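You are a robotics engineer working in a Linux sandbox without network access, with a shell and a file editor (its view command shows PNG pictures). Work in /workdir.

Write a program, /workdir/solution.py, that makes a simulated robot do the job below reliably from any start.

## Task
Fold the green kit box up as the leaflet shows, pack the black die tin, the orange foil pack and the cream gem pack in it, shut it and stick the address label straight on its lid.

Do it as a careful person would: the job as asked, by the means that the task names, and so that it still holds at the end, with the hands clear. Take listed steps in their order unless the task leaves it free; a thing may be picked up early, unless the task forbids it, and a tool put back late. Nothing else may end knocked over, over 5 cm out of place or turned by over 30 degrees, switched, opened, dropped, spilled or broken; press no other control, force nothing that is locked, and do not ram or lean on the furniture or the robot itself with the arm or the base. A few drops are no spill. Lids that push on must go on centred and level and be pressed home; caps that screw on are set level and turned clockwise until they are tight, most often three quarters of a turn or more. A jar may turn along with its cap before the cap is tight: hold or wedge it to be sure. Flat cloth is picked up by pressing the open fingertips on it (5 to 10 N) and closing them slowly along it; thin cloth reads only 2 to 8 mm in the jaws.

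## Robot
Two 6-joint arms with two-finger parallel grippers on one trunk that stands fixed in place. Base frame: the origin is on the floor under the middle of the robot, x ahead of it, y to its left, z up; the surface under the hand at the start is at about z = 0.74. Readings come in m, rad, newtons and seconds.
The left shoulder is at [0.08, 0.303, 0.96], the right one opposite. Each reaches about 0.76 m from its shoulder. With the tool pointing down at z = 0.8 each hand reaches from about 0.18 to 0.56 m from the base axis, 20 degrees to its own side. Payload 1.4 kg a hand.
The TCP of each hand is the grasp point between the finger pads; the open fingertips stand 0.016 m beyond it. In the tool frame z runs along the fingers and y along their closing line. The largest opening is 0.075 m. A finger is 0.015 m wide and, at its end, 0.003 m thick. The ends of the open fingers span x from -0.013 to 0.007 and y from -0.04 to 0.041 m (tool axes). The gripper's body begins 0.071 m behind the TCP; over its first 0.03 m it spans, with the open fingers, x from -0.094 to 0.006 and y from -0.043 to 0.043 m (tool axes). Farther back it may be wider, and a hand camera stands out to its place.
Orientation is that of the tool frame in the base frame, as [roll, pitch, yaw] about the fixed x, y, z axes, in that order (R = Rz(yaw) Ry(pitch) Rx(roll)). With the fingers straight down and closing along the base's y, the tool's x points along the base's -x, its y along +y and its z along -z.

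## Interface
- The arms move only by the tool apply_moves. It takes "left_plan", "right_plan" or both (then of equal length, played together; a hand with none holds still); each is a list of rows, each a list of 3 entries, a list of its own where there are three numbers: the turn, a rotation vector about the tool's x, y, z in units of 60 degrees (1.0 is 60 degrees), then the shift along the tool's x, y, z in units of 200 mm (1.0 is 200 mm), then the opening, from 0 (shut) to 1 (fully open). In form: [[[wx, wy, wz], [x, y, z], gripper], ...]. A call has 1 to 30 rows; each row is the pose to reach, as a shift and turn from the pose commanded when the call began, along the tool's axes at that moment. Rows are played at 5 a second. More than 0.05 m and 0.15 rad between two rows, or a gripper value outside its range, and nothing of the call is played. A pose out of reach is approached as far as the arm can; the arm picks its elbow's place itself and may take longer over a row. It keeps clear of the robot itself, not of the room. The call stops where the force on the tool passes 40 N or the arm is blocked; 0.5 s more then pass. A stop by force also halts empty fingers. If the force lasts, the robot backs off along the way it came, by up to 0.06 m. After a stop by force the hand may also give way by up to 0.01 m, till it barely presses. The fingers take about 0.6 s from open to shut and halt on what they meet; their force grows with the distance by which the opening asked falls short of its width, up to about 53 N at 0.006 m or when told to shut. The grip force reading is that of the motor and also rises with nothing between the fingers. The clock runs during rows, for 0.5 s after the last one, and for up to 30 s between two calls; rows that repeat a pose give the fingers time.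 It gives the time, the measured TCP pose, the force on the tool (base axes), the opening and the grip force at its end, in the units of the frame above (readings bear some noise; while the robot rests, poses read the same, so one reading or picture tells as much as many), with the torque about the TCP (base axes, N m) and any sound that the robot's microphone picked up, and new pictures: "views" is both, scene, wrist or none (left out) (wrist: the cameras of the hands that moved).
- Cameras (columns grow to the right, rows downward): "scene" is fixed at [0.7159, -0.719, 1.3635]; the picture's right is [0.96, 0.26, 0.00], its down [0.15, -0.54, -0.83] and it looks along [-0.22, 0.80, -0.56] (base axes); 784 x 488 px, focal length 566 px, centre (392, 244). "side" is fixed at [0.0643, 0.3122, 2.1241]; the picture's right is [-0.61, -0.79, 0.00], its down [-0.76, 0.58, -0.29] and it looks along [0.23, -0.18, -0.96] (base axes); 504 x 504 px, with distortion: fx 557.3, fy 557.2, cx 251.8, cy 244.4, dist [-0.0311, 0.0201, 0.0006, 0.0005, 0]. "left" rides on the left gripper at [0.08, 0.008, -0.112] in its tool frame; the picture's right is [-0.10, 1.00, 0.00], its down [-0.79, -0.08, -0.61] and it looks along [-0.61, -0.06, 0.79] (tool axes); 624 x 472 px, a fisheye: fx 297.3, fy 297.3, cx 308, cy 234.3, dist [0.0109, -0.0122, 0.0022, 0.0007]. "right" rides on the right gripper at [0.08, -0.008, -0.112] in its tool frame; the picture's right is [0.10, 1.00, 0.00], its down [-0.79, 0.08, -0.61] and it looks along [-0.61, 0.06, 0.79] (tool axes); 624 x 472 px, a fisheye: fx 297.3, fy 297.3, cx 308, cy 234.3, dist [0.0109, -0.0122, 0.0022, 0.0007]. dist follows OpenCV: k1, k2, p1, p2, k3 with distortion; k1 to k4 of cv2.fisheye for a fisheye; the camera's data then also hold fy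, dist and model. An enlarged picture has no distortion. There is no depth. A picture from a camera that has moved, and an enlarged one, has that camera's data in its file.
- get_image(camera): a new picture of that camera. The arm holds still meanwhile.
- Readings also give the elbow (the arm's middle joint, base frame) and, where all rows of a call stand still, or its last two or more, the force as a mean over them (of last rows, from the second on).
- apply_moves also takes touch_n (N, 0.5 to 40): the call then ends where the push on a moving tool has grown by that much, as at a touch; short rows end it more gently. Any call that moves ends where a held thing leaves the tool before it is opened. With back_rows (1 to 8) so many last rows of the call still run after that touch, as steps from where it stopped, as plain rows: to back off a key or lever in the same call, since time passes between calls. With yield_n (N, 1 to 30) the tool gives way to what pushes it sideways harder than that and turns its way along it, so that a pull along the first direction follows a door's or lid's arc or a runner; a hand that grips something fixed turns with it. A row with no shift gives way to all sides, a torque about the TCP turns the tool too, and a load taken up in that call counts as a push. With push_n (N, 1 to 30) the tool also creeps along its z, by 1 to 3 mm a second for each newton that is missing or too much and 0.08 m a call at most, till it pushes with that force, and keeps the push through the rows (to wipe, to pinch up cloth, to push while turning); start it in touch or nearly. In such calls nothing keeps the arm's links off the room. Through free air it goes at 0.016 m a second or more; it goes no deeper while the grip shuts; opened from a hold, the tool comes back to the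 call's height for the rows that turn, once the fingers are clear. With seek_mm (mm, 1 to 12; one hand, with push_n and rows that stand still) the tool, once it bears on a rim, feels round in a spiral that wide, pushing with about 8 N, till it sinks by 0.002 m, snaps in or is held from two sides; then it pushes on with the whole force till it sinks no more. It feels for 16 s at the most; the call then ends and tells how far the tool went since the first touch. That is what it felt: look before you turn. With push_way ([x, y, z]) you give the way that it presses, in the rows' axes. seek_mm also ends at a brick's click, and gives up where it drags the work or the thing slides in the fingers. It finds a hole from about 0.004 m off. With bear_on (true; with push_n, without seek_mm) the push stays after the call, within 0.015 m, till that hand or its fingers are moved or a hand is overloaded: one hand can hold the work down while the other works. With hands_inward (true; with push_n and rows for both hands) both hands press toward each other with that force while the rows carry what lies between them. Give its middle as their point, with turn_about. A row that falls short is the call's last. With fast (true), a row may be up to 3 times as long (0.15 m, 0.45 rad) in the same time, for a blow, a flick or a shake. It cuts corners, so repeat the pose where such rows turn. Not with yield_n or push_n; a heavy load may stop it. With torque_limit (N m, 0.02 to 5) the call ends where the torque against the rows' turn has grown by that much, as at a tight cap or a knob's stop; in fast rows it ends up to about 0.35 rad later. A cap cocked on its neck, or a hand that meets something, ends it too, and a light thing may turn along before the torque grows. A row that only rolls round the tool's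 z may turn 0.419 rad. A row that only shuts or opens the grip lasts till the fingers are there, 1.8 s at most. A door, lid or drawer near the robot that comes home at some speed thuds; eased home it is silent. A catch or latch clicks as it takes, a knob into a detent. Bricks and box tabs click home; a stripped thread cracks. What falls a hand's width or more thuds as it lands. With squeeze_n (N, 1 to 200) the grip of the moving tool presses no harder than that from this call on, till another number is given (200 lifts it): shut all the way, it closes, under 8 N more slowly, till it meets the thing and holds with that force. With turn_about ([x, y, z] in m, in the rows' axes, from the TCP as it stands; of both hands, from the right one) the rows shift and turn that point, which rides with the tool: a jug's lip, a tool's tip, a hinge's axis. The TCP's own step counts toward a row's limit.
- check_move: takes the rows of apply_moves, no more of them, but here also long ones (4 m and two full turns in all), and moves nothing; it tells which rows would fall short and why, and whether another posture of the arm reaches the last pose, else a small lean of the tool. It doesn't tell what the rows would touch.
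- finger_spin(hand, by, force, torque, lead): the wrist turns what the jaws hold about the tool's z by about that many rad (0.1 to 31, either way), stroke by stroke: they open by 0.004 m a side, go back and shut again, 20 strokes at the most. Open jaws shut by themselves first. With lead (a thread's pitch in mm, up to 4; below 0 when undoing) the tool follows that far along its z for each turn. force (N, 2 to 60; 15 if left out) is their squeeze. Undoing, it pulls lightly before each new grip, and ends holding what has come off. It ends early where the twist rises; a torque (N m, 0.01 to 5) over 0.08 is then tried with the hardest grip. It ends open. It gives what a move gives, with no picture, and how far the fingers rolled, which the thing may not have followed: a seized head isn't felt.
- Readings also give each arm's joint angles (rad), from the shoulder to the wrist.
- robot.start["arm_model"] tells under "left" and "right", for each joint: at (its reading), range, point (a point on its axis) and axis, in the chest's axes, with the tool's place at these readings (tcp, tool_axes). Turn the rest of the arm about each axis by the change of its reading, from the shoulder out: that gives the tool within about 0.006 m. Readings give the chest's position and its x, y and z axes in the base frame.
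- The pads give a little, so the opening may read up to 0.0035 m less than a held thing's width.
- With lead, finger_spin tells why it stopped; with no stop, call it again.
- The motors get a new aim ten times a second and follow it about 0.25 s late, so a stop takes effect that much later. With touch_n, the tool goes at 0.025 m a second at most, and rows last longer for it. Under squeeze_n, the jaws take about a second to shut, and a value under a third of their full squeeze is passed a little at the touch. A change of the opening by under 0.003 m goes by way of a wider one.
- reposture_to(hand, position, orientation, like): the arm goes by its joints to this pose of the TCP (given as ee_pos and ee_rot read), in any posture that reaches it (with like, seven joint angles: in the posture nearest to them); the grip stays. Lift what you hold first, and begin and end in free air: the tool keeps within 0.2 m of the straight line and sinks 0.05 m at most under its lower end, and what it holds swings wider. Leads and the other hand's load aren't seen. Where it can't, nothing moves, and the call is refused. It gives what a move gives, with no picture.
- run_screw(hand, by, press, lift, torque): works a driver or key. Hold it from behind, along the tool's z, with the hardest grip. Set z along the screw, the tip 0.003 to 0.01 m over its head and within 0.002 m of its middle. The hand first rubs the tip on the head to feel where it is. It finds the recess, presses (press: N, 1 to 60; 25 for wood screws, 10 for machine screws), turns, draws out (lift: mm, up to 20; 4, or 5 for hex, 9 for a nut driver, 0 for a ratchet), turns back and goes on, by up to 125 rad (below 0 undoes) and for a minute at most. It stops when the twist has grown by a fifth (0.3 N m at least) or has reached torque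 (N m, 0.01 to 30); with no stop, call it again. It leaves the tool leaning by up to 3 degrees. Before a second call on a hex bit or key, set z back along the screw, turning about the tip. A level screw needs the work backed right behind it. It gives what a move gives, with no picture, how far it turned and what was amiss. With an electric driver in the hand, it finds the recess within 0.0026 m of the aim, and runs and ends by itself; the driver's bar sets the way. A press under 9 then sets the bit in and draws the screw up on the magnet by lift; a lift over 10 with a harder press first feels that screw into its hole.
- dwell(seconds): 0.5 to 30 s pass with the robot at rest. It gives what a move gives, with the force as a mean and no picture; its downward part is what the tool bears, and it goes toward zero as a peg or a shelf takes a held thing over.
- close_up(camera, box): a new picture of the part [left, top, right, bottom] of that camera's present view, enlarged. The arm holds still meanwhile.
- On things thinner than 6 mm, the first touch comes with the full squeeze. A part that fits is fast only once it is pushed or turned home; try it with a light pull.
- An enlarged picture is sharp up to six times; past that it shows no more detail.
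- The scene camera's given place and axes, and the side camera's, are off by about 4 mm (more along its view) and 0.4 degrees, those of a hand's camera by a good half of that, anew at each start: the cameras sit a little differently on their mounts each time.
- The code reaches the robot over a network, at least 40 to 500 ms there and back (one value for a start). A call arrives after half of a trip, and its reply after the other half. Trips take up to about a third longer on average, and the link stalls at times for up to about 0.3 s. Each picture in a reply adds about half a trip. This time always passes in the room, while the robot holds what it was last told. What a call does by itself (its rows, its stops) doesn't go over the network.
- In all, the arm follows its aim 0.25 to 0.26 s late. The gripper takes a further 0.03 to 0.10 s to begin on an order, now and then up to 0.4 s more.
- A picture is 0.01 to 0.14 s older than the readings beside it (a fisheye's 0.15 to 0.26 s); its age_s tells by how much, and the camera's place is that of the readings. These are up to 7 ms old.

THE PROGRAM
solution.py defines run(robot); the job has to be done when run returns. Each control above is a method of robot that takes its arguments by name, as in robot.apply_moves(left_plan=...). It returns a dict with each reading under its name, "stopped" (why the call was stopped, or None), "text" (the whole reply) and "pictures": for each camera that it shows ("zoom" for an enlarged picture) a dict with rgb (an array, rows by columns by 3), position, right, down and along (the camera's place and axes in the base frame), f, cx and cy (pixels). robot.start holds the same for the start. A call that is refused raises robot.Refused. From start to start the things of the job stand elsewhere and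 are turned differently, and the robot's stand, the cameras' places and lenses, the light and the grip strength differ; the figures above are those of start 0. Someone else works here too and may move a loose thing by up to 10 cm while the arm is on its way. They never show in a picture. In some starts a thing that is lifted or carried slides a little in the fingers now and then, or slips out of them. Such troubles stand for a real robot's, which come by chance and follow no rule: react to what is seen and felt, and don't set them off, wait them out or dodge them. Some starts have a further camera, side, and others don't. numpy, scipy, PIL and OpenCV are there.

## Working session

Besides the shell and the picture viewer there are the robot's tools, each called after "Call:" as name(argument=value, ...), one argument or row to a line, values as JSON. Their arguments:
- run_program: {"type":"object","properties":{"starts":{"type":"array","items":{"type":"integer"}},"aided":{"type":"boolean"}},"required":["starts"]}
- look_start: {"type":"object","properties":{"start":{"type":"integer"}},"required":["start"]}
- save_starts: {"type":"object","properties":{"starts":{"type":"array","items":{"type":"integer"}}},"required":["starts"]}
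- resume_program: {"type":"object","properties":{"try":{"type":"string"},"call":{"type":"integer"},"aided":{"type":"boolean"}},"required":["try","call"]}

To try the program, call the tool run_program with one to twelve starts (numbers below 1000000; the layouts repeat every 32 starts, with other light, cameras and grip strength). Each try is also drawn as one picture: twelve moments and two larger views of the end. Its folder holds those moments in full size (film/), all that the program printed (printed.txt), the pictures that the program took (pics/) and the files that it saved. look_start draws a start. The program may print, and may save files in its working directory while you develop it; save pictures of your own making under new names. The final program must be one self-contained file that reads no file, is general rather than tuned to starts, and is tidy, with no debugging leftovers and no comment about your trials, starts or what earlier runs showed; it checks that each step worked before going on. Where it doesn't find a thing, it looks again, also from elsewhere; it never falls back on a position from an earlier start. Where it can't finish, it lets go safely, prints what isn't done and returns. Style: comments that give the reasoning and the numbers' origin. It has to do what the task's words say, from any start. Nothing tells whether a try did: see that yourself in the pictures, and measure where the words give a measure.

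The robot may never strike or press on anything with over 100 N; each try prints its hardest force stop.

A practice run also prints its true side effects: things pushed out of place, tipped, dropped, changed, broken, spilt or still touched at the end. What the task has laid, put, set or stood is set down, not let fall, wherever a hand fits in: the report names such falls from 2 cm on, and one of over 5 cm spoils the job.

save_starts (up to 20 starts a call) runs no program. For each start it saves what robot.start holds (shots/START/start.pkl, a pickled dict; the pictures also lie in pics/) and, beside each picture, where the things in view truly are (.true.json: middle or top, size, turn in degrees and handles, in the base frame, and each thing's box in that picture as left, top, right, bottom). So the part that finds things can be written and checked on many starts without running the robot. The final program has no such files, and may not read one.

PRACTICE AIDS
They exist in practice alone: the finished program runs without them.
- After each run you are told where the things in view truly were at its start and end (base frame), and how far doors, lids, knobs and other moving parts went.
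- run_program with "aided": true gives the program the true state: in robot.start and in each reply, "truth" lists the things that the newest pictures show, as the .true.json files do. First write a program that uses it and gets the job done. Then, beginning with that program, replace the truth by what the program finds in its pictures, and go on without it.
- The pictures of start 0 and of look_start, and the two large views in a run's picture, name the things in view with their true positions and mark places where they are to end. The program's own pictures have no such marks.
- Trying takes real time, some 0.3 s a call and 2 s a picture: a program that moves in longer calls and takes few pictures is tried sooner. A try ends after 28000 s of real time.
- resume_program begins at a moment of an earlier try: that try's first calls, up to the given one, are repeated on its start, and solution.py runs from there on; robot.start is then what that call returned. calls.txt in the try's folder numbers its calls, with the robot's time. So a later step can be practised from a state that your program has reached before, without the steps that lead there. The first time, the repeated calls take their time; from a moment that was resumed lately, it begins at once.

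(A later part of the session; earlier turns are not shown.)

View /tmp/a.png

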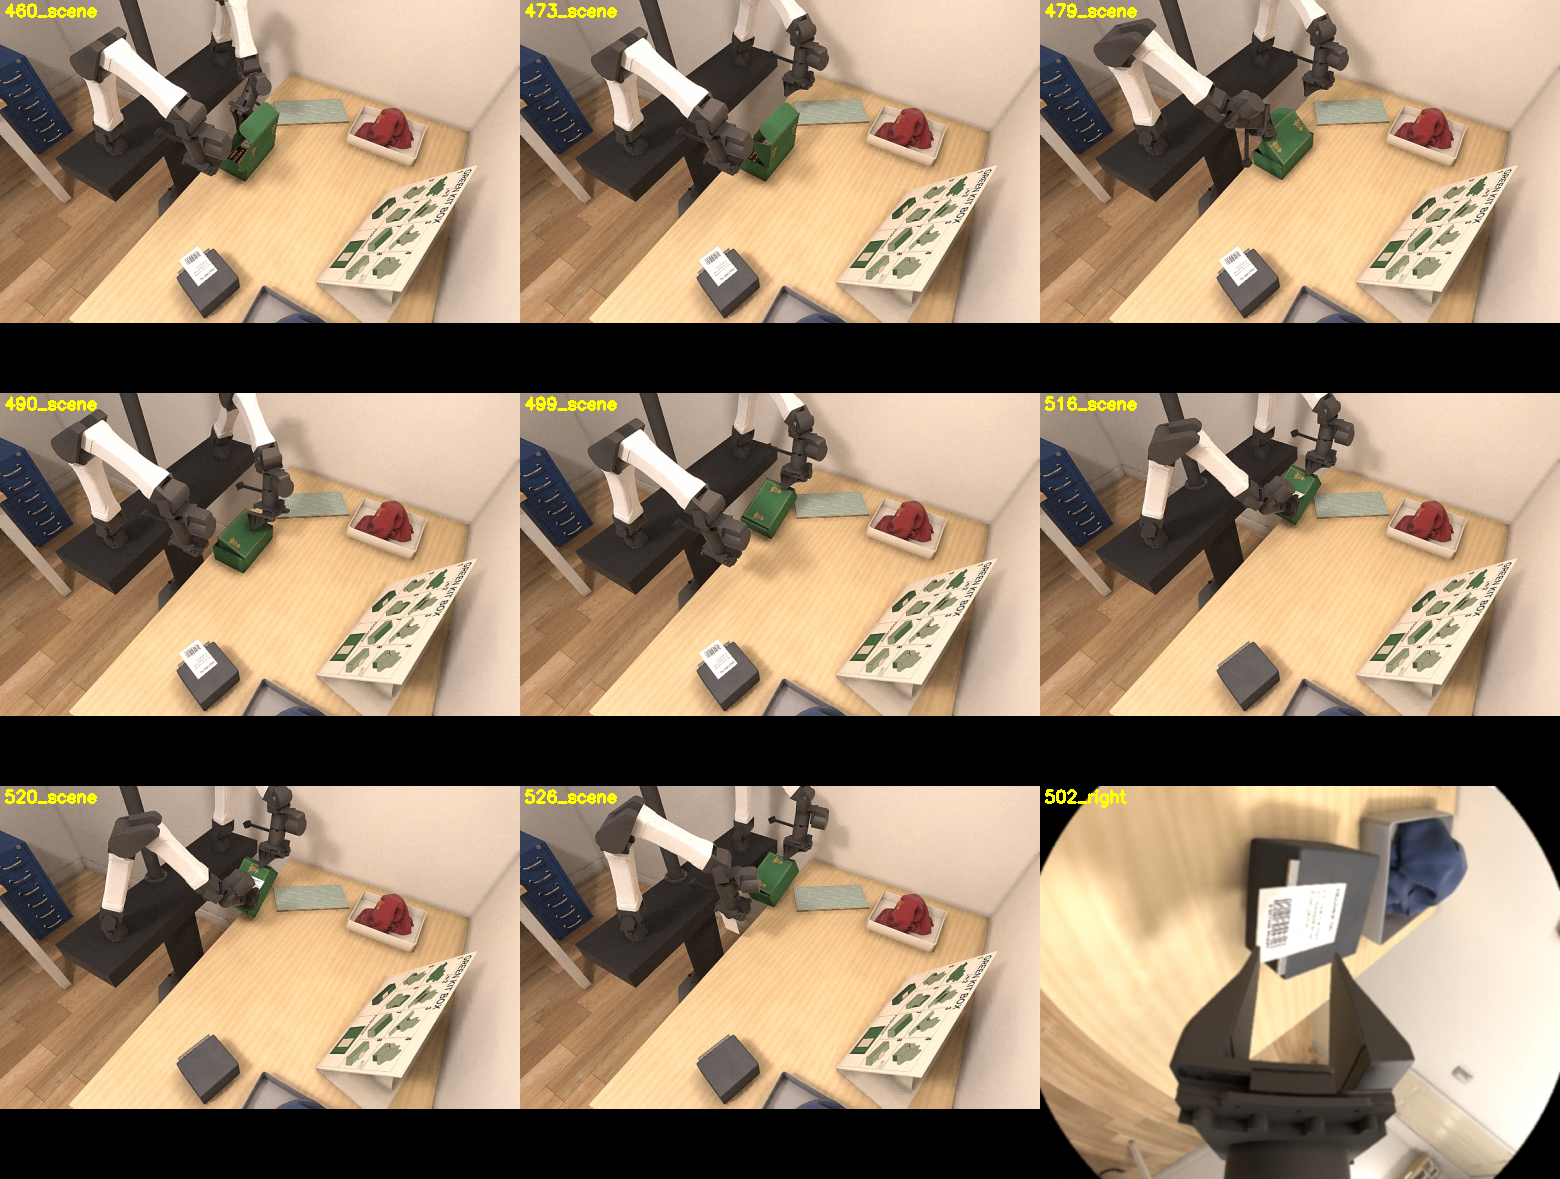

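```bash
cd /workdir; ls runs | tail -20; wc -l src/*
```

```text
101_start33
101_start38
101_start48
101_start6
101_start65
101_start73
101_start80
101_start97
102_start20
102_start21
102_start22
102_start23
102_start24
102_start25
102_start26
102_start27
102_start28
102_start29
102_start30
102_start31
   109 src/1_geo.py
   325 src/2_arm.py
   426 src/3_see.py
   405 src/4_job.py
   387 src/5_fold.py
   200 src/6_pack.py
   168 src/7_shut.py
   155 src/8_label.py
    38 src/9_run.py
  2213 total
```

```bash
cd /workdir; cat src/7_shut.py; cat src/5_fold.py
```

```text
BACK = 84.4  # the back wall's angle, as the locked side walls hold it


class Shutting(Packing):
    """Folding the lid's flap and wings and tucking them in."""

    def prepare_lid(self):
        """The flap's spring is to hold the lid shut, so it is folded only to about 62 degrees.

        Under 55 a finger that pushes it would slide off, with the lid giving way instead.
        """
        self.fold_till('flap', 57.5, self.fold_flap, 106)
        for side in (-1, 1):
            self.fold_till(sided(side, 'wing'), 85, lambda to: self.fold_wing(side, to), 154)

    def shut_lid(self):
        """A lid whose flap is not inside springs back to 60 degrees or less."""
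        self.until('lid', 80, self.tuck_lid, 4)
        self.angles.update({'back wall': BACK, 'lid': 180 - BACK, 'flap': 84})

    def lid_panel(self, name, back, lid, angle=0):
        return self.panel(name, {'back wall': back, 'lid': lid, **({} if name == 'lid' else {name: angle})})

    def fold_flap(self, to):
        """The left hand holds the lid while the right one bends the flap at its top."""
        arm, holder = self.right, self.left

        def held(back, lid, force=0):
            spot = carry(self.lid_panel('lid', back, lid), (-68, 188.5, 1.5))
            return self.at(spot, (-70, 90 - back - lid), -X, force=-Z * force)

        def at(angle, clear=3, push=1):
            flap = self.lid_panel('flap', 89, 0, angle)
            return self.at(carry(flap, (15, 298.2, -clear)), (50, -np.interp(angle, (0, 60), (8, 25))), X,
                           force=flap[:3, 2] * push * resistance(angle, 164, 48))

        right, near = self.box.place[:3, 0], -self.box.place[:3, 1]
        self.pinch(holder, held(self.angles['back wall'], self.angles['lid']), 44, 140, 95)
        self.go({holder: [held(89, 0, 6)]})
        self.go({arm: [self.over(arm.goal, 130), at(0, 20).shifted(right * 120 + near * 60),
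                       at(0, 20).shifted(right * 100), at(0, 20)]})
        for part in np.array_split(np.linspace(0, to, 10), 2):
            self.go({arm: [at(angle) for angle in part]})
        self.rig.wait(6)
        self.go({arm: [at(angle, push=0) for angle in np.linspace(to - 15, 55, 4)] + [at(55, 25, 0)]})
        self.go({arm: [arm.goal.shifted(right * 130), self.aside(arm)]})
        self.release(holder, 30, 100)
        self.rest({'flap': 62})

    def fold_wing(self, side, to):
        """Push a wing round, low on the lid, which gives a little; the other hand holds the box."""
        arm, name = self.arm(side), sided(side, 'wing')
        self.hold_front(self.arm(-side), 12, 38, 47, 50)
        back, lid = self.angles['back wall'], self.angles['lid']

        def at(angle, radius=48, clear=3, push=1, give=1):
            stages = (0, 15, 60, 90, 120, 170)
            back_gives = np.interp(angle, stages, (back, 90, 90, 88, 84, 84)) - back
            lid_gives = np.interp(angle, stages, (0, 4, 3, 0, -2, -4))
            wing = self.lid_panel(name, back + give * back_gives, lid + give * lid_gives, angle)
            return self.at(carry(wing, (side * (86.8 + radius), 192.5, -clear)),
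                           (side * 55, -np.interp(angle, (20, 90), (10, 45))), side * X,
                           force=wing[:3, 2] * push * resistance(angle, 107, 48))

        self.go({arm: [self.over(arm.goal, 130), self.at((side * 185, -10, 135), (side * 40, 0), side * X),
                       at(0, 95, 18), at(0, 50, 18)]})
        for part in np.array_split(np.linspace(0, to, 14), 4):
            self.go({arm: [at(angle) for angle in part]})
        self.rig.wait(3)
        self.go({arm: [at(angle, push=0, give=0.3) for angle in np.linspace(to - 20, 75, 5)]
                 + [at(75, clear=50, push=0, give=0)]})
        self.release(self.arm(-side))
        self.rest({name: 92})

    def tuck_lid(self):
        """Lower the lid, and push its flap in behind the front wall on the way."""
        rest = np.clip(self.angles['flap'], 35, 70)
        self.lower_lid()
        along = self.hold_side_wall()
        try:
            self.push_flap(rest, along)
            for part in ((80, 88), (94, 98)):
                self.go({self.left: [self.over_lid(along, lid) for lid in part]})
            self.rig.wait(5)
        finally:
            free = self.left.goal.but(force=(0, 0, 0))
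            self.go({self.left: [free.shifted(Z * 5), free.shifted(Z * 70)]})
        self.angles['back wall'] = BACK
        self.rest({'lid': 96})

    def lower_lid(self):
        """The back of the right fingers draws the lid's upper edge toward the robot and down.

        They slope by about 45 degrees, so that the box neither slides nor tips.
        """
        def at(lid, push=1, clear=0):
            lean, force = np.interp(lid, (0, 57), (29, 20)), np.interp(lid, (0, 57), (3, 2))
            ahead = NEAR * cos(lean + 13) - Z * sin(lean + 13)  # their taper adds 13 degrees
            edge = carry(self.lid_panel('lid', BACK, lid), (60, 250.2, 0))
            contact = (6, 6.5 * fingertip(X, NEAR, 0)[1], TIP[2] - 29)
            return self.at(edge - ahead * clear, (52, -lean), X, 0, contact, ahead * force * push)

        arm, start = self.right, min(self.angles['lid'] + self.angles['back wall'] - BACK, 55)
        self.go({arm: self.travel(arm, at(start, 0, 18), 245)})
        self.go({arm: [at(start, 0)] + [at(lid) for lid in np.linspace(start, 57, 8)[1:]]}, step=20)
        self.look({'lid': 59})
        if self.angles['lid'] < 36:
            self.go({arm: [self.over(arm.goal, 245)]})
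            raise Blocked('the lid has not come down')

    def over_lid(self, along, lid, force=26, z=0):
        """The left hand's outer fingertip is on the side wall, its inner one on the lid at this angle."""
        slope, gap = 180 - BACK - lid, 74
        rise = 57.7 * sin(slope) / cos(slope) + 1.5 / cos(slope) - 1.9  # of the lid, 58 mm from its crease
        return self.at((along, 16, 72 + z), (-np.degrees(np.arcsin(rise / gap)), -8), NEAR, gap,
                       fingertip(NEAR, -X, gap, 2), -Z * force)

    def hold_side_wall(self):
        """The box slides at 3 N, so the left hand presses on it; gives the x at which it does.

        The same hand keeps the lid from springing up, and at last rolls it down.
        """
        arm, along = self.left, -93

        def at(force=0, z=0):
            return self.over_lid(along, 57, force, z)

        self.go({arm: self.travel(arm, at(z=20), 150)})
        for _ in range(3):  # the wall's top is 7 mm wide, and a push in free air would swing the tip off it
            self.go({arm: [at(z=3), at(z=-2)]}, step=6, rest=1)
            self.go({arm: [at(10), at(18), at(26)]})
            off = self.miss(arm)
            if off[2] > -8:
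                return along
            self.go({arm: [at(z=20)]})
            along += 3 if off[0] < -6 else -3
        self.go({arm: [at(z=70)]})
        raise Blocked('the left hand finds no hold on the side wall')

    def push_flap(self, rest, along, to=110, force=5.2):
        """Bend the flap till it clears the front wall, from 98 degrees on, and lower it behind that."""
        def at(lid, angle, force=0, clear=3, radius=43, x=-35):
            flap = self.lid_panel('flap', BACK, lid, angle)
            return self.at(carry(flap, (x, 250.2 + radius, -clear)), (52, -15), X, force=flap[:3, 2] * force)

        def lag():
            return self.miss(holder)[1] - self.miss(arm)[1]

        arm, holder = self.right, self.left
        self.go({arm: [arm.goal.but(force=(0, 0, 0)).shifted(Z * 35),
                       at(55, rest, 0, 30, 16, 30), at(55, rest, 0, 26)]})
        self.go({arm: [at(55, angle, force * (angle - rest) / (to - rest))
                       for angle in np.linspace(rest, to, 7)]}, step=15, rest=1)
        for _ in range(2):
            if lag() > 4:
                force += min(lag(), 7) / 3.5
                self.go({arm: [at(56, to, force)]}, rest=1)
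        bent = lag() > -11  # a finger that has slid off the flap swings far ahead
        if bent:
            self.go({arm: [at(62, to, force), at(67, to, force), at(71, to - 3, force - 0.5)],
                     holder: [self.over_lid(along, lid) for lid in (64, 70, 75)]})
        self.go({arm: [at(70, 100, 0, 20), at(66, 100, 0, 30).shifted(Z * 20),
                       self.aside(arm, 200, -80, 140)]})
        self.look({'lid': 70})
        if self.angles['flap'] < 75:  # it lies on the wall; pressing on would spoil both creases
            raise Blocked('the flap has missed the box')


GRIP_Y = {1: -12, -1: -16}  # where each side wall is taken, clear of the other hand and the lid


class Folding(Survey):
    """From the flat blank to an open tray with both side walls locked."""

    def until(self, name, least, step, tries=3):
        """Repeat a step till the pictures show this crease bent by more than so much."""
        for _ in range(tries):
            if self.angles[name] > least:
                return
            try:
                self.recentre()
                step()
            except Blocked as reason:
                print(f'Trouble with the {name}: {reason}.')
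                self.back_off()
                self.look({crease: angle for crease, angle in self.angles.items()
                           if crease == name or 'ear' in crease and self.box.panels[crease][0] == name})
        if self.angles[name] <= least:
            raise Unfinished(f'the {name} stays at {self.angles[name]:.0f} degrees and needs over {least}')

    def recentre(self):
        """Bring the box back if it has strayed further than the steps themselves nudge it."""
        off = difference(self.target, self.box.place)
        if norm(off[3:]) < 25 and norm(off[:3]) < 10:
            return
        if self.angles['back wall'] < 30:
            self.place_blank()
        elif self.angles['lid'] < 30:
            self.hold_front(self.right)
            self.slide_box()

    def prise(self, arm, hinge, out, length, camera, to, pitch=0, squeeze=12, down=24):
        """Lift a flat panel's edge off the table, where no fingertip gets under it.

        One fingertip stands on the crease, the other grips the free edge, and the hand rolls.
        """
        def at(roll, gap, width, z=0, force=0, shift=0):
            lean = out * (np.degrees(3 / gap) + self.dip - roll) + camera * pitch
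            return self.at(hinge + out * (length - gap + shift) + Z * (3 + z), lean[:2], camera, width,
                           fingertip(camera, -out, gap, min(pitch, 6)), -Z * force)

        def pressing(width, force):  # both fingertips share the force
            goal = at(0, gap, width, 0, force, 3)
            return goal.but(point=goal.point * (1, 0, 1))

        gap = min(JAWS, length + 7)
        while pitch < 20 and not arm.reaches(at(to, length, 0)):
            pitch += 4
        self.go({arm: self.travel(arm, at(0, gap, gap, 14, shift=3))})
        self.go({arm: [at(0, gap, gap, shift=3), pressing(gap, down / 2), pressing(gap, down)]}, step=7)
        self.go({arm: [pressing(length - 8, down)]}, squeeze_n=squeeze)
        gap = arm.width
        self.go({arm: [at(roll, gap, length - 8, 0, down) for roll in np.linspace(0, to, int(to / 6) + 2)]})
        # A degree of tilt decides which fingertip bears. If it was the outer one, the inner one slid
        # onto the panel; if the outer one stood too high, the jaws have shut over the edge.
        self.dip += -0.5 if gap < length - 5 else 0.7 if arm.width < length - 6.5 else 0
        self.go({arm: [at(to, gap, JAWS, 0, 5), at(to, gap, JAWS, 10), at(to / 2, gap, JAWS, 70)]},
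                squeeze_n=200)

    def hold_down(self, arm, x, y, lean=0):
        """Press on the blank, whose friction on the table then keeps it in place."""
        def at(z, force=0):
            return self.at((x, y, z), (arm.side * 21, lean), force=-Z * force)

        self.go({arm: self.travel(arm, at(16))})
        self.go({arm: [at(4), at(3, 12), at(2, 25)]}, step=6)

    def fold_over(self, arm, hinge, out, length, span, camera, start, to, leans, wedge=0, firm=0, dwell=0):
        """Get a fingertip under a prised panel and push it along its arc, far past upright.

        Leans gives the hand's lean at 0, 60 and 120 degrees.
        """
        reach = length - 15

        def at(angle, radius, z=0, extra=0, inward=0, push=1):
            along, ahead = out * cos(angle) + Z * sin(angle), Z * cos(angle) - out * sin(angle)
            behind = np.interp(angle, (0, 40, 90), (0, 4, 8))  # where the finger's side bears
            lean = [np.interp(angle, (0, 60, 120), part) for part in zip(*leans)]
            force = ahead * (push * resistance(angle - start * (start > 50), span, radius) + extra)
            return self.at(hinge + along * radius - ahead * behind + Z * (1.5 + z), lean, camera,
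                           force=force - along * inward)

        if start > 50:  # it already stands
            first = start - 20
            self.go({arm: self.travel(arm, at(first, reach))})
        else:
            first, z = 0, 2 if wedge else 1
            self.go({arm: self.travel(arm, at(0, length + 8, 15))})
            self.go({arm: [at(0, length + 6, z), at(0, length - 8, z, inward=wedge)]}, step=6)
        self.go({arm: [at(angle, np.interp(angle, (10, 55), (length - 9, reach)),
                          inward=np.interp(angle, (25, 50), (wedge, 0)))
                       for angle in np.linspace(first, to - firm, 12)[1:]]})
        if firm:
            self.go({arm: [at(to, reach, extra=firm)]}, step=4)
        self.rig.wait(dwell)  # a crease that is held bent for some seconds keeps more
        self.go({arm: [at(angle, reach, push=0) for angle in np.linspace(to - 15, 65, 4)]
                 + [at(65, reach, 55, push=0)]})

    def fold_till(self, name, least, fold, to):
        """Fold a panel over again and again, further each time, till it rests at that angle."""
        def step():
            nonlocal to
            fold(to)
            if self.angles[name] > least - 20:
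                to += np.clip(least - self.angles[name], 0, 10)

        self.until(name, least, step, 5)

    def prise_sides(self):
        """While all else is flat and out of the way, lift the edges that are needed later."""
        for side in (1, -1):
            arm, out, self.dip = self.arm(side), side * X, 0
            wall, ear = sided(side, 'inner wall'), sided(side, 'back ear')

            def lift_wall():
                self.prise(arm, out * 174.1, out, 67.1, NEAR, 42)
                self.rest({wall: 14})

            def lift_ear():
                self.prise(arm, out * 95 + Y * 90, out, 57.4, NEAR, 36, pitch=25)
                self.rest({ear: 12})

            self.until(wall, 11, lift_wall, 8)
            self.until(ear, 8, lift_ear, 8)

    def raise_front_wall(self):
        arm, hinge = self.left, np.array([-40, -61.5, 0])

        def lift():
            begun = self.angles['front wall'] > 3  # this long crease is stiff, so it takes two goes
            self.prise(arm, hinge, NEAR, 69.4, -X, 36 if begun else 24, 10, 14, 21)
            self.rest({'front wall': 12 if begun else 5})

        def fold(to):
            self.until('front wall', 10, lift, 9)
            self.hold_down(self.right, 55, 30)
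            # From 134 degrees on its ears meet the table and bend back, which takes 10 N more.
            self.fold_over(arm, hinge, NEAR, 69.4, 190, -X, self.angles['front wall'], to,
                           ((-15, -5), (-20, -15), (-25, -15)), wedge=4, firm=10, dwell=6)
            self.park(self.right)
            self.park(self.left, y=55)  # from its usual place a hand sees this wall edge-on
            self.look({'front wall': 87, 'left front ear': -20, 'right front ear': -20})

        self.target, self.dip = self.square, 0
        # If it leaned out further, its ears would stand too high for the side walls to roll over.
        self.fold_till('front wall', 84, fold, 159)

    def turn_in_ears(self):
        """An ear under 84 degrees hangs over its side wall and keeps that from coming up."""
        for turn_in, name, sides, to in ((self.turn_front_ear, 'front ear', (-1, 1), 156),
                                         (self.turn_back_ear, 'back ear', (1, -1), 162)):
            for side in sides:
                self.fold_till(sided(side, name), 84, lambda angle: turn_in(side, angle), to)

    def turn_front_ear(self, side, to):
        """The wall is soft from its folding, so the other hand holds it upright."""
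        arm, holder = self.arm(side), self.arm(-side)
        upright = min(self.angles['front wall'], 89)
        slope, wall = upright - 90, self.panel('front wall', {'front wall': upright})
        start = self.angles[sided(side, 'front ear')]

        def at(angle, push=1, clear=0):
            along, ahead = side * X * cos(angle) + Z * sin(angle), Z * cos(angle) - side * X * sin(angle)
            behind = clear + np.interp(angle, (0, 60, 90, 160), (20, 14, 5, 8))
            return self.at(carry(wall, (side * 95, -103.5, 1.5) + along * 43 - ahead * behind),
                           (side * np.interp(angle, (0, 90), (10, 22)), slope),
                           force=wall[:3, :3] @ ahead * push * resistance(angle - start, 63, 43))

        self.pinch(holder, self.at(carry(wall, (-side * 62, -103.5, 1.5)), (-side * 30, slope), -side * X))
        self.go({arm: self.travel(arm, at(start, 0, 8))})
        self.go({arm: [at(angle) for angle in np.linspace(start, to, 14)]})
        self.go({arm: [at(angle, 0) for angle in np.linspace(to - 15, 70, 4)] + [at(70, 0, 110)]})
        self.release(holder)
        self.rest({sided(side, 'front ear'): 87})

    def turn_back_ear(self, side, to):
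        """Done before the back wall goes up: the standing ears are then its handles."""
        ear = sided(side, 'back ear')
        self.hold_down(self.arm(-side), -side * 42, 28)
        self.fold_over(self.arm(side), side * X * 95 + Y * 90, side * X, 57.4, 63, NEAR, self.angles[ear], to,
                       [(side * lean, 0) for lean in (42, 35, 25)], dwell=3)
        self.rest({ear: 87})

    def on_ear(self, arm, angle, lag, ear=90, ahead=0, down=0):
        """A hold on a back ear, with the hand leaning by lag less than the wall has risen."""
        along, up = (94, 28) if arm is self.right else (101, 27)
        wall = self.panel('back wall', {'back wall': angle})
        spot = carry(wall, (arm.side * (95 + up * cos(ear)), along, 1.5 + up * sin(ear)))
        return self.at(spot, (0, lag - angle), force=unit(np.cross(X, spot - Y * 61.5)) * ahead - Z * down)

    def take_ear(self, arm, most, height):
        """Pinch a back ear, with as much lag as is in reach; gives that lag."""
        angle, ear = self.angles['back wall'], self.angles[sided(arm.side, 'back ear')]
        for lag in min(most, angle + 14) - np.arange(0, 36, 2):
            goal = self.on_ear(arm, angle, lag, (ear + 90) / 2)
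            if arm.reaches(goal, goal.backed(35)):
                break
        self.pinch(arm, goal, 38, height)
        return lag

    def turn_back_wall(self, arm, lag, start, to):
        """The pads alone would slip round, so a push along the arc does part of the turning."""
        self.go({arm: [self.on_ear(arm, angle, lag, 90, np.interp(angle, (55, 85), (3.5, 2)),
                                   np.interp(angle, (20, 45), (1, 7)))
                       for angle in np.linspace(start, to, 8)]})

    def raise_back_wall(self):
        """Turn the wall by its ears, with the hand turning as the wall does.

        A hand's camera meets the front wall at 44 degrees of lean, or at 57 once the back wall is
        upright, so the hands take turns. One always holds the blank, or the lid would tip it over.
        The left one keeps its hold, since the ears do not let this crease be folded over.
        """
        left, right = self.rig.arms
        for _ in range(5):
            low, lag = self.angles['back wall'] < 30, None
            with suppress(Blocked):
                if low:
                    self.start_back_wall()
                lag = self.take_ear(left, 43, 140)
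            with suppress(Blocked):
                if low:
                    self.release(right, back=60)
                    self.hold_down(right, 142, -15, -20)
                if lag is not None and self.stand_back_wall(lag):
                    self.go({right: [self.over(right.goal, 30), self.at((220, -30, 110), (10, -20))]})
                    return
            # Let go, the wall keeps under half of its angle, and a new hold turns it further.
            self.release(left, back=60)
            self.park(left)
            self.look({'back wall': 0.45 * self.angles['back wall'], 'left back ear': 85})
        raise Unfinished('the back wall does not come upright')

    def start_back_wall(self):
        """The right hand takes the wall half way, where the left one can get a hold that goes all the way."""
        start = self.angles['back wall']
        self.hold_down(self.left, -30, -20)
        lag = self.take_ear(self.right, start + 6, 110)
        half = min(45, lag + 43)
        self.turn_back_wall(self.right, lag, start, half)
        self.park(self.left)
        self.look({'back wall': half - 2, 'left back ear': 82})

    def stand_back_wall(self, lag):
        """Over 91 degrees the wall would stand in the inner walls' way; tells if it is just under."""
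        start, to = self.angles['back wall'], min(88, lag + 56)
        for _ in range(3):
            self.turn_back_wall(self.left, lag, start, to)
            self.angles['left back ear'] = 90
            self.look({'back wall': min(to, 88)})
            if 85 < self.angles['back wall'] < 90.5:
                return True
            start, to = to, min(to + 88 - self.angles['back wall'], lag + 58, 98)
            if self.angles['back wall'] + to - start < 85:
                break
        return False

    def hold_front(self, arm, down=10, x=45, up=46, lean=44):
        """Pinch the front wall, set it upright and press the box on the table."""
        def at(angle, force=0):
            spot = carry(self.panel('front wall', {'front wall': angle}), (arm.side * x, -61.5 - up, 1.5))
            return self.at(spot, (arm.side * lean, angle - 90), arm.side * X, force=-Z * force)

        self.pinch(arm, at(self.angles['front wall']))
        self.go({arm: [at(90, down / 2), at(90, down)]})
        self.look({'front wall': 90})

    def on_inner_wall(self, side, angles, far, lean, force, outside=None, pitch=24, y=None):
        """The inner fingertip pushes the inner wall; the outer one, if at all, stands at that x."""
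        wall = self.panel(sided(side, 'inner wall'), side_wall(side, *angles))
        spot = carry(wall, (side * (174.1 + far), GRIP_Y[side] if y is None else y, -1.2))
        width = min(JAWS, (outside - side * spot[0]) / cos(lean)) if outside else 0
        return self.at(spot, (side * lean, -pitch), NEAR, width, fingertip(NEAR, -side * X, width, 6),
                       wall[:3, 2] * force)

    def lift_wall(self, side, lean=32):
        """Stand a side wall up: the shut fingers' back carries its prised edge, then goes behind it."""
        arm, bent = self.arm(side), self.angles[sided(side, 'inner wall')]

        def edge(angles, depth, lean, inward=0, force=0, shift=0, pitch=10):
            wall = self.panel(sided(side, 'inner wall'), side_wall(side, *angles))
            spot = carry(wall, (side * 241.2, GRIP_Y[side], 0)) + shift
            contact = (0, fingertip(NEAR, -side * X, 0)[1] * (2.5 + depth / 7), TIP[2] - depth)
            return self.at(spot, (side * lean, -pitch), NEAR, 0, contact,
                           wall[:3, 2] * force - side * X * inward)

        outer, top = (self.angles[sided(side, name)] for name in ('outer wall', 'wall top'))
        start, press = (outer, top, bent), np.interp(lean, (12, 32), (4.5, 3))
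        depth = min(20, (67 * sin(outer + top + bent) + 76 * sin(outer) - 3) / cos(lean))
        self.go({arm: self.travel(arm, edge(start, depth, lean, shift=side * X * 9 + Z * 8))})
        self.go({arm: [edge(start, depth, lean, shift=side * X * 7), edge(start, depth, lean, press)]},
                step=6)
        # The edge is held by friction alone, which creeps, so the wall goes up in one move.
        carried = [edge((max(outer, angle), 3, bent + more), max(depth, deep), lean + (32 - lean) * part,
                        press * hard, 1.5, pitch=10 + 8 * part)
                   for angle, more, deep, part, hard in ((5, 3, 0, 0, 1), (13, 5, 15, 0.2, 0.9),
                                                         (24, 5, 20, 0.6, 0.6), (36, 5, 24, 1, 0.3))]
        pushed = [self.on_inner_wall(side, (angle, 3, bent + 5), far, slant, 2)
                  for angle, far, slant in ((52, 46, 32), (65, 42, 32), (78, 42, 30), (90, 42, 30))]
        self.go({arm: carried + pushed})
        self.look(side_wall(side, 88, 4, bent + 4))

    def roll_wall(self, side):
        """Roll the inner wall over the ears, till the double wall lies between the open jaws."""
        self.go({self.arm(side): [
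            self.on_inner_wall(side, (90, top, inner), far, lean, force, outside, pitch, y)
            for top, inner, far, lean, force, outside, pitch, y in (
                (8, 32, 43, 30, 2, 108, 27, -8), (10, 50, 44, 30, 3.5, 108, 30, -2),
                (12, 63, 45, 30, 3.5, 107, 33, 4), (14, 76, 48, 25, 3.5, 103, 36, 10),
                (14, 91, 50, 18, 3.5, 101, 36, 12), (14, 106, 52, 10, 3.5, 100.5, 36, 12),
                (14, 121, 54, 3, 3.5, 100.5, 36, 12), (14, 136, 54, 0, 3.5, 100.5, 36, 12))]}, step=10)

    def squeeze_wall(self, side):
        """Shut the jaws low on the double wall and press its tabs home; tells if they clicked.

        Pitched by 36 degrees, the hand bears on the wall's top with its palm. With the jaws over
        10.7 mm apart the tabs stand beside their slots; under 9.4 mm the pads' friction holds all.
        """
        def at(z, width):
            return self.at((side * (99.5 - max(width, 10) / 2), -36, 72 + z), (0, -36), NEAR, width, PALM)

        arm, clicks = self.arm(side), self.rig.clicks
        self.go({arm: [at(11, 26), at(9, 16), at(9, 8), at(9, 8), at(9, 8)]}, squeeze_n=200)
        for width in (10, 9.5, 10.4, 9, 10):
            self.go({arm: [at(7, 16)]}, rest=1)
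            self.go({arm: [at(7, width)]}, rest=2)
            self.press(arm, at(1, width), 27, 1)
            self.go({arm: [arm.goal.but(width=15)]}, rest=2)
            if self.rig.clicks >= clicks + 2:
                self.press(arm, at(0, 15), 27, 1)  # the tabs click a mm or two before they are home
                break
        self.release(arm, 26, 100)
        return self.rig.clicks > clicks

    def lock_wall(self, side, lean=32):
        """Roll a side wall over its ears and click it home, while the other hand keeps its hold."""
        arm, outer = self.arm(side), sided(side, 'outer wall')
        for _ in range(4):
            with suppress(Blocked):
                self.lift_wall(side, lean)
                if self.angles[outer] > 70:
                    self.roll_wall(side)
                    if self.squeeze_wall(side):
                        break
            self.release(arm, max(arm.width, 26), 60)
            self.park(arm)
            self.look(side_wall(side, 0.5 * self.angles[outer], 0, 20))
        else:
            raise Unfinished(f'the tabs of the {outer} do not click home')
        self.park(arm)
        self.angles.update({sided(side, name): 90 for name in ('front ear', 'back ear')},
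                           **side_wall(side, 90, 85, 95))

    def lock_right(self):
        self.target = self.roomy
        self.recentre()
        self.raise_back_wall()
        # Leaning by 32 degrees the hand needs 100 mm beside the blank, by 12 degrees half that.
        gap = self.feeder_gap(carry(self.box.place, RIGHT_END)).min()
        self.lock_wall(1, np.interp(gap, (50, 75, 100), (12, 20, 32)))
        self.release(self.left, back=60)
        self.rest({'front wall': 88, 'back wall': 85})

    def lock_left(self):
        lack = max(0, 22 - self.clearance(carry(self.square, LEFT_END)).min())
        self.target = self.square @ pose(place=X * lack)
        self.recentre()
        self.hold_front(self.right)
        self.lock_wall(-1)
        # The tray needs less room than the blank, so it can go to the middle.
        self.target = flat_pose(self.target[0, 3], np.clip(self.target[1, 3], -30, 15), -90)
        self.slide_box()

    def slide_box(self):
        """Draw the tray to where it is worked, by the front wall that the right hand holds."""
        self.look()
        here = self.box.place
        hold = self.right.goal.but(tool=self.right.tool, force=(0, 0, 0))
        self.go({self.right: [hold, hold.but(tool=self.target @ inverse(here) @ hold.tool)]}, step=15)
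        self.box.place = self.right.tool @ inverse(hold.tool) @ here
        self.box.place = flat_pose(*self.box.place[:2, 3], yaw_of(self.box.place))
        self.release(self.right)
        self.rest()
```

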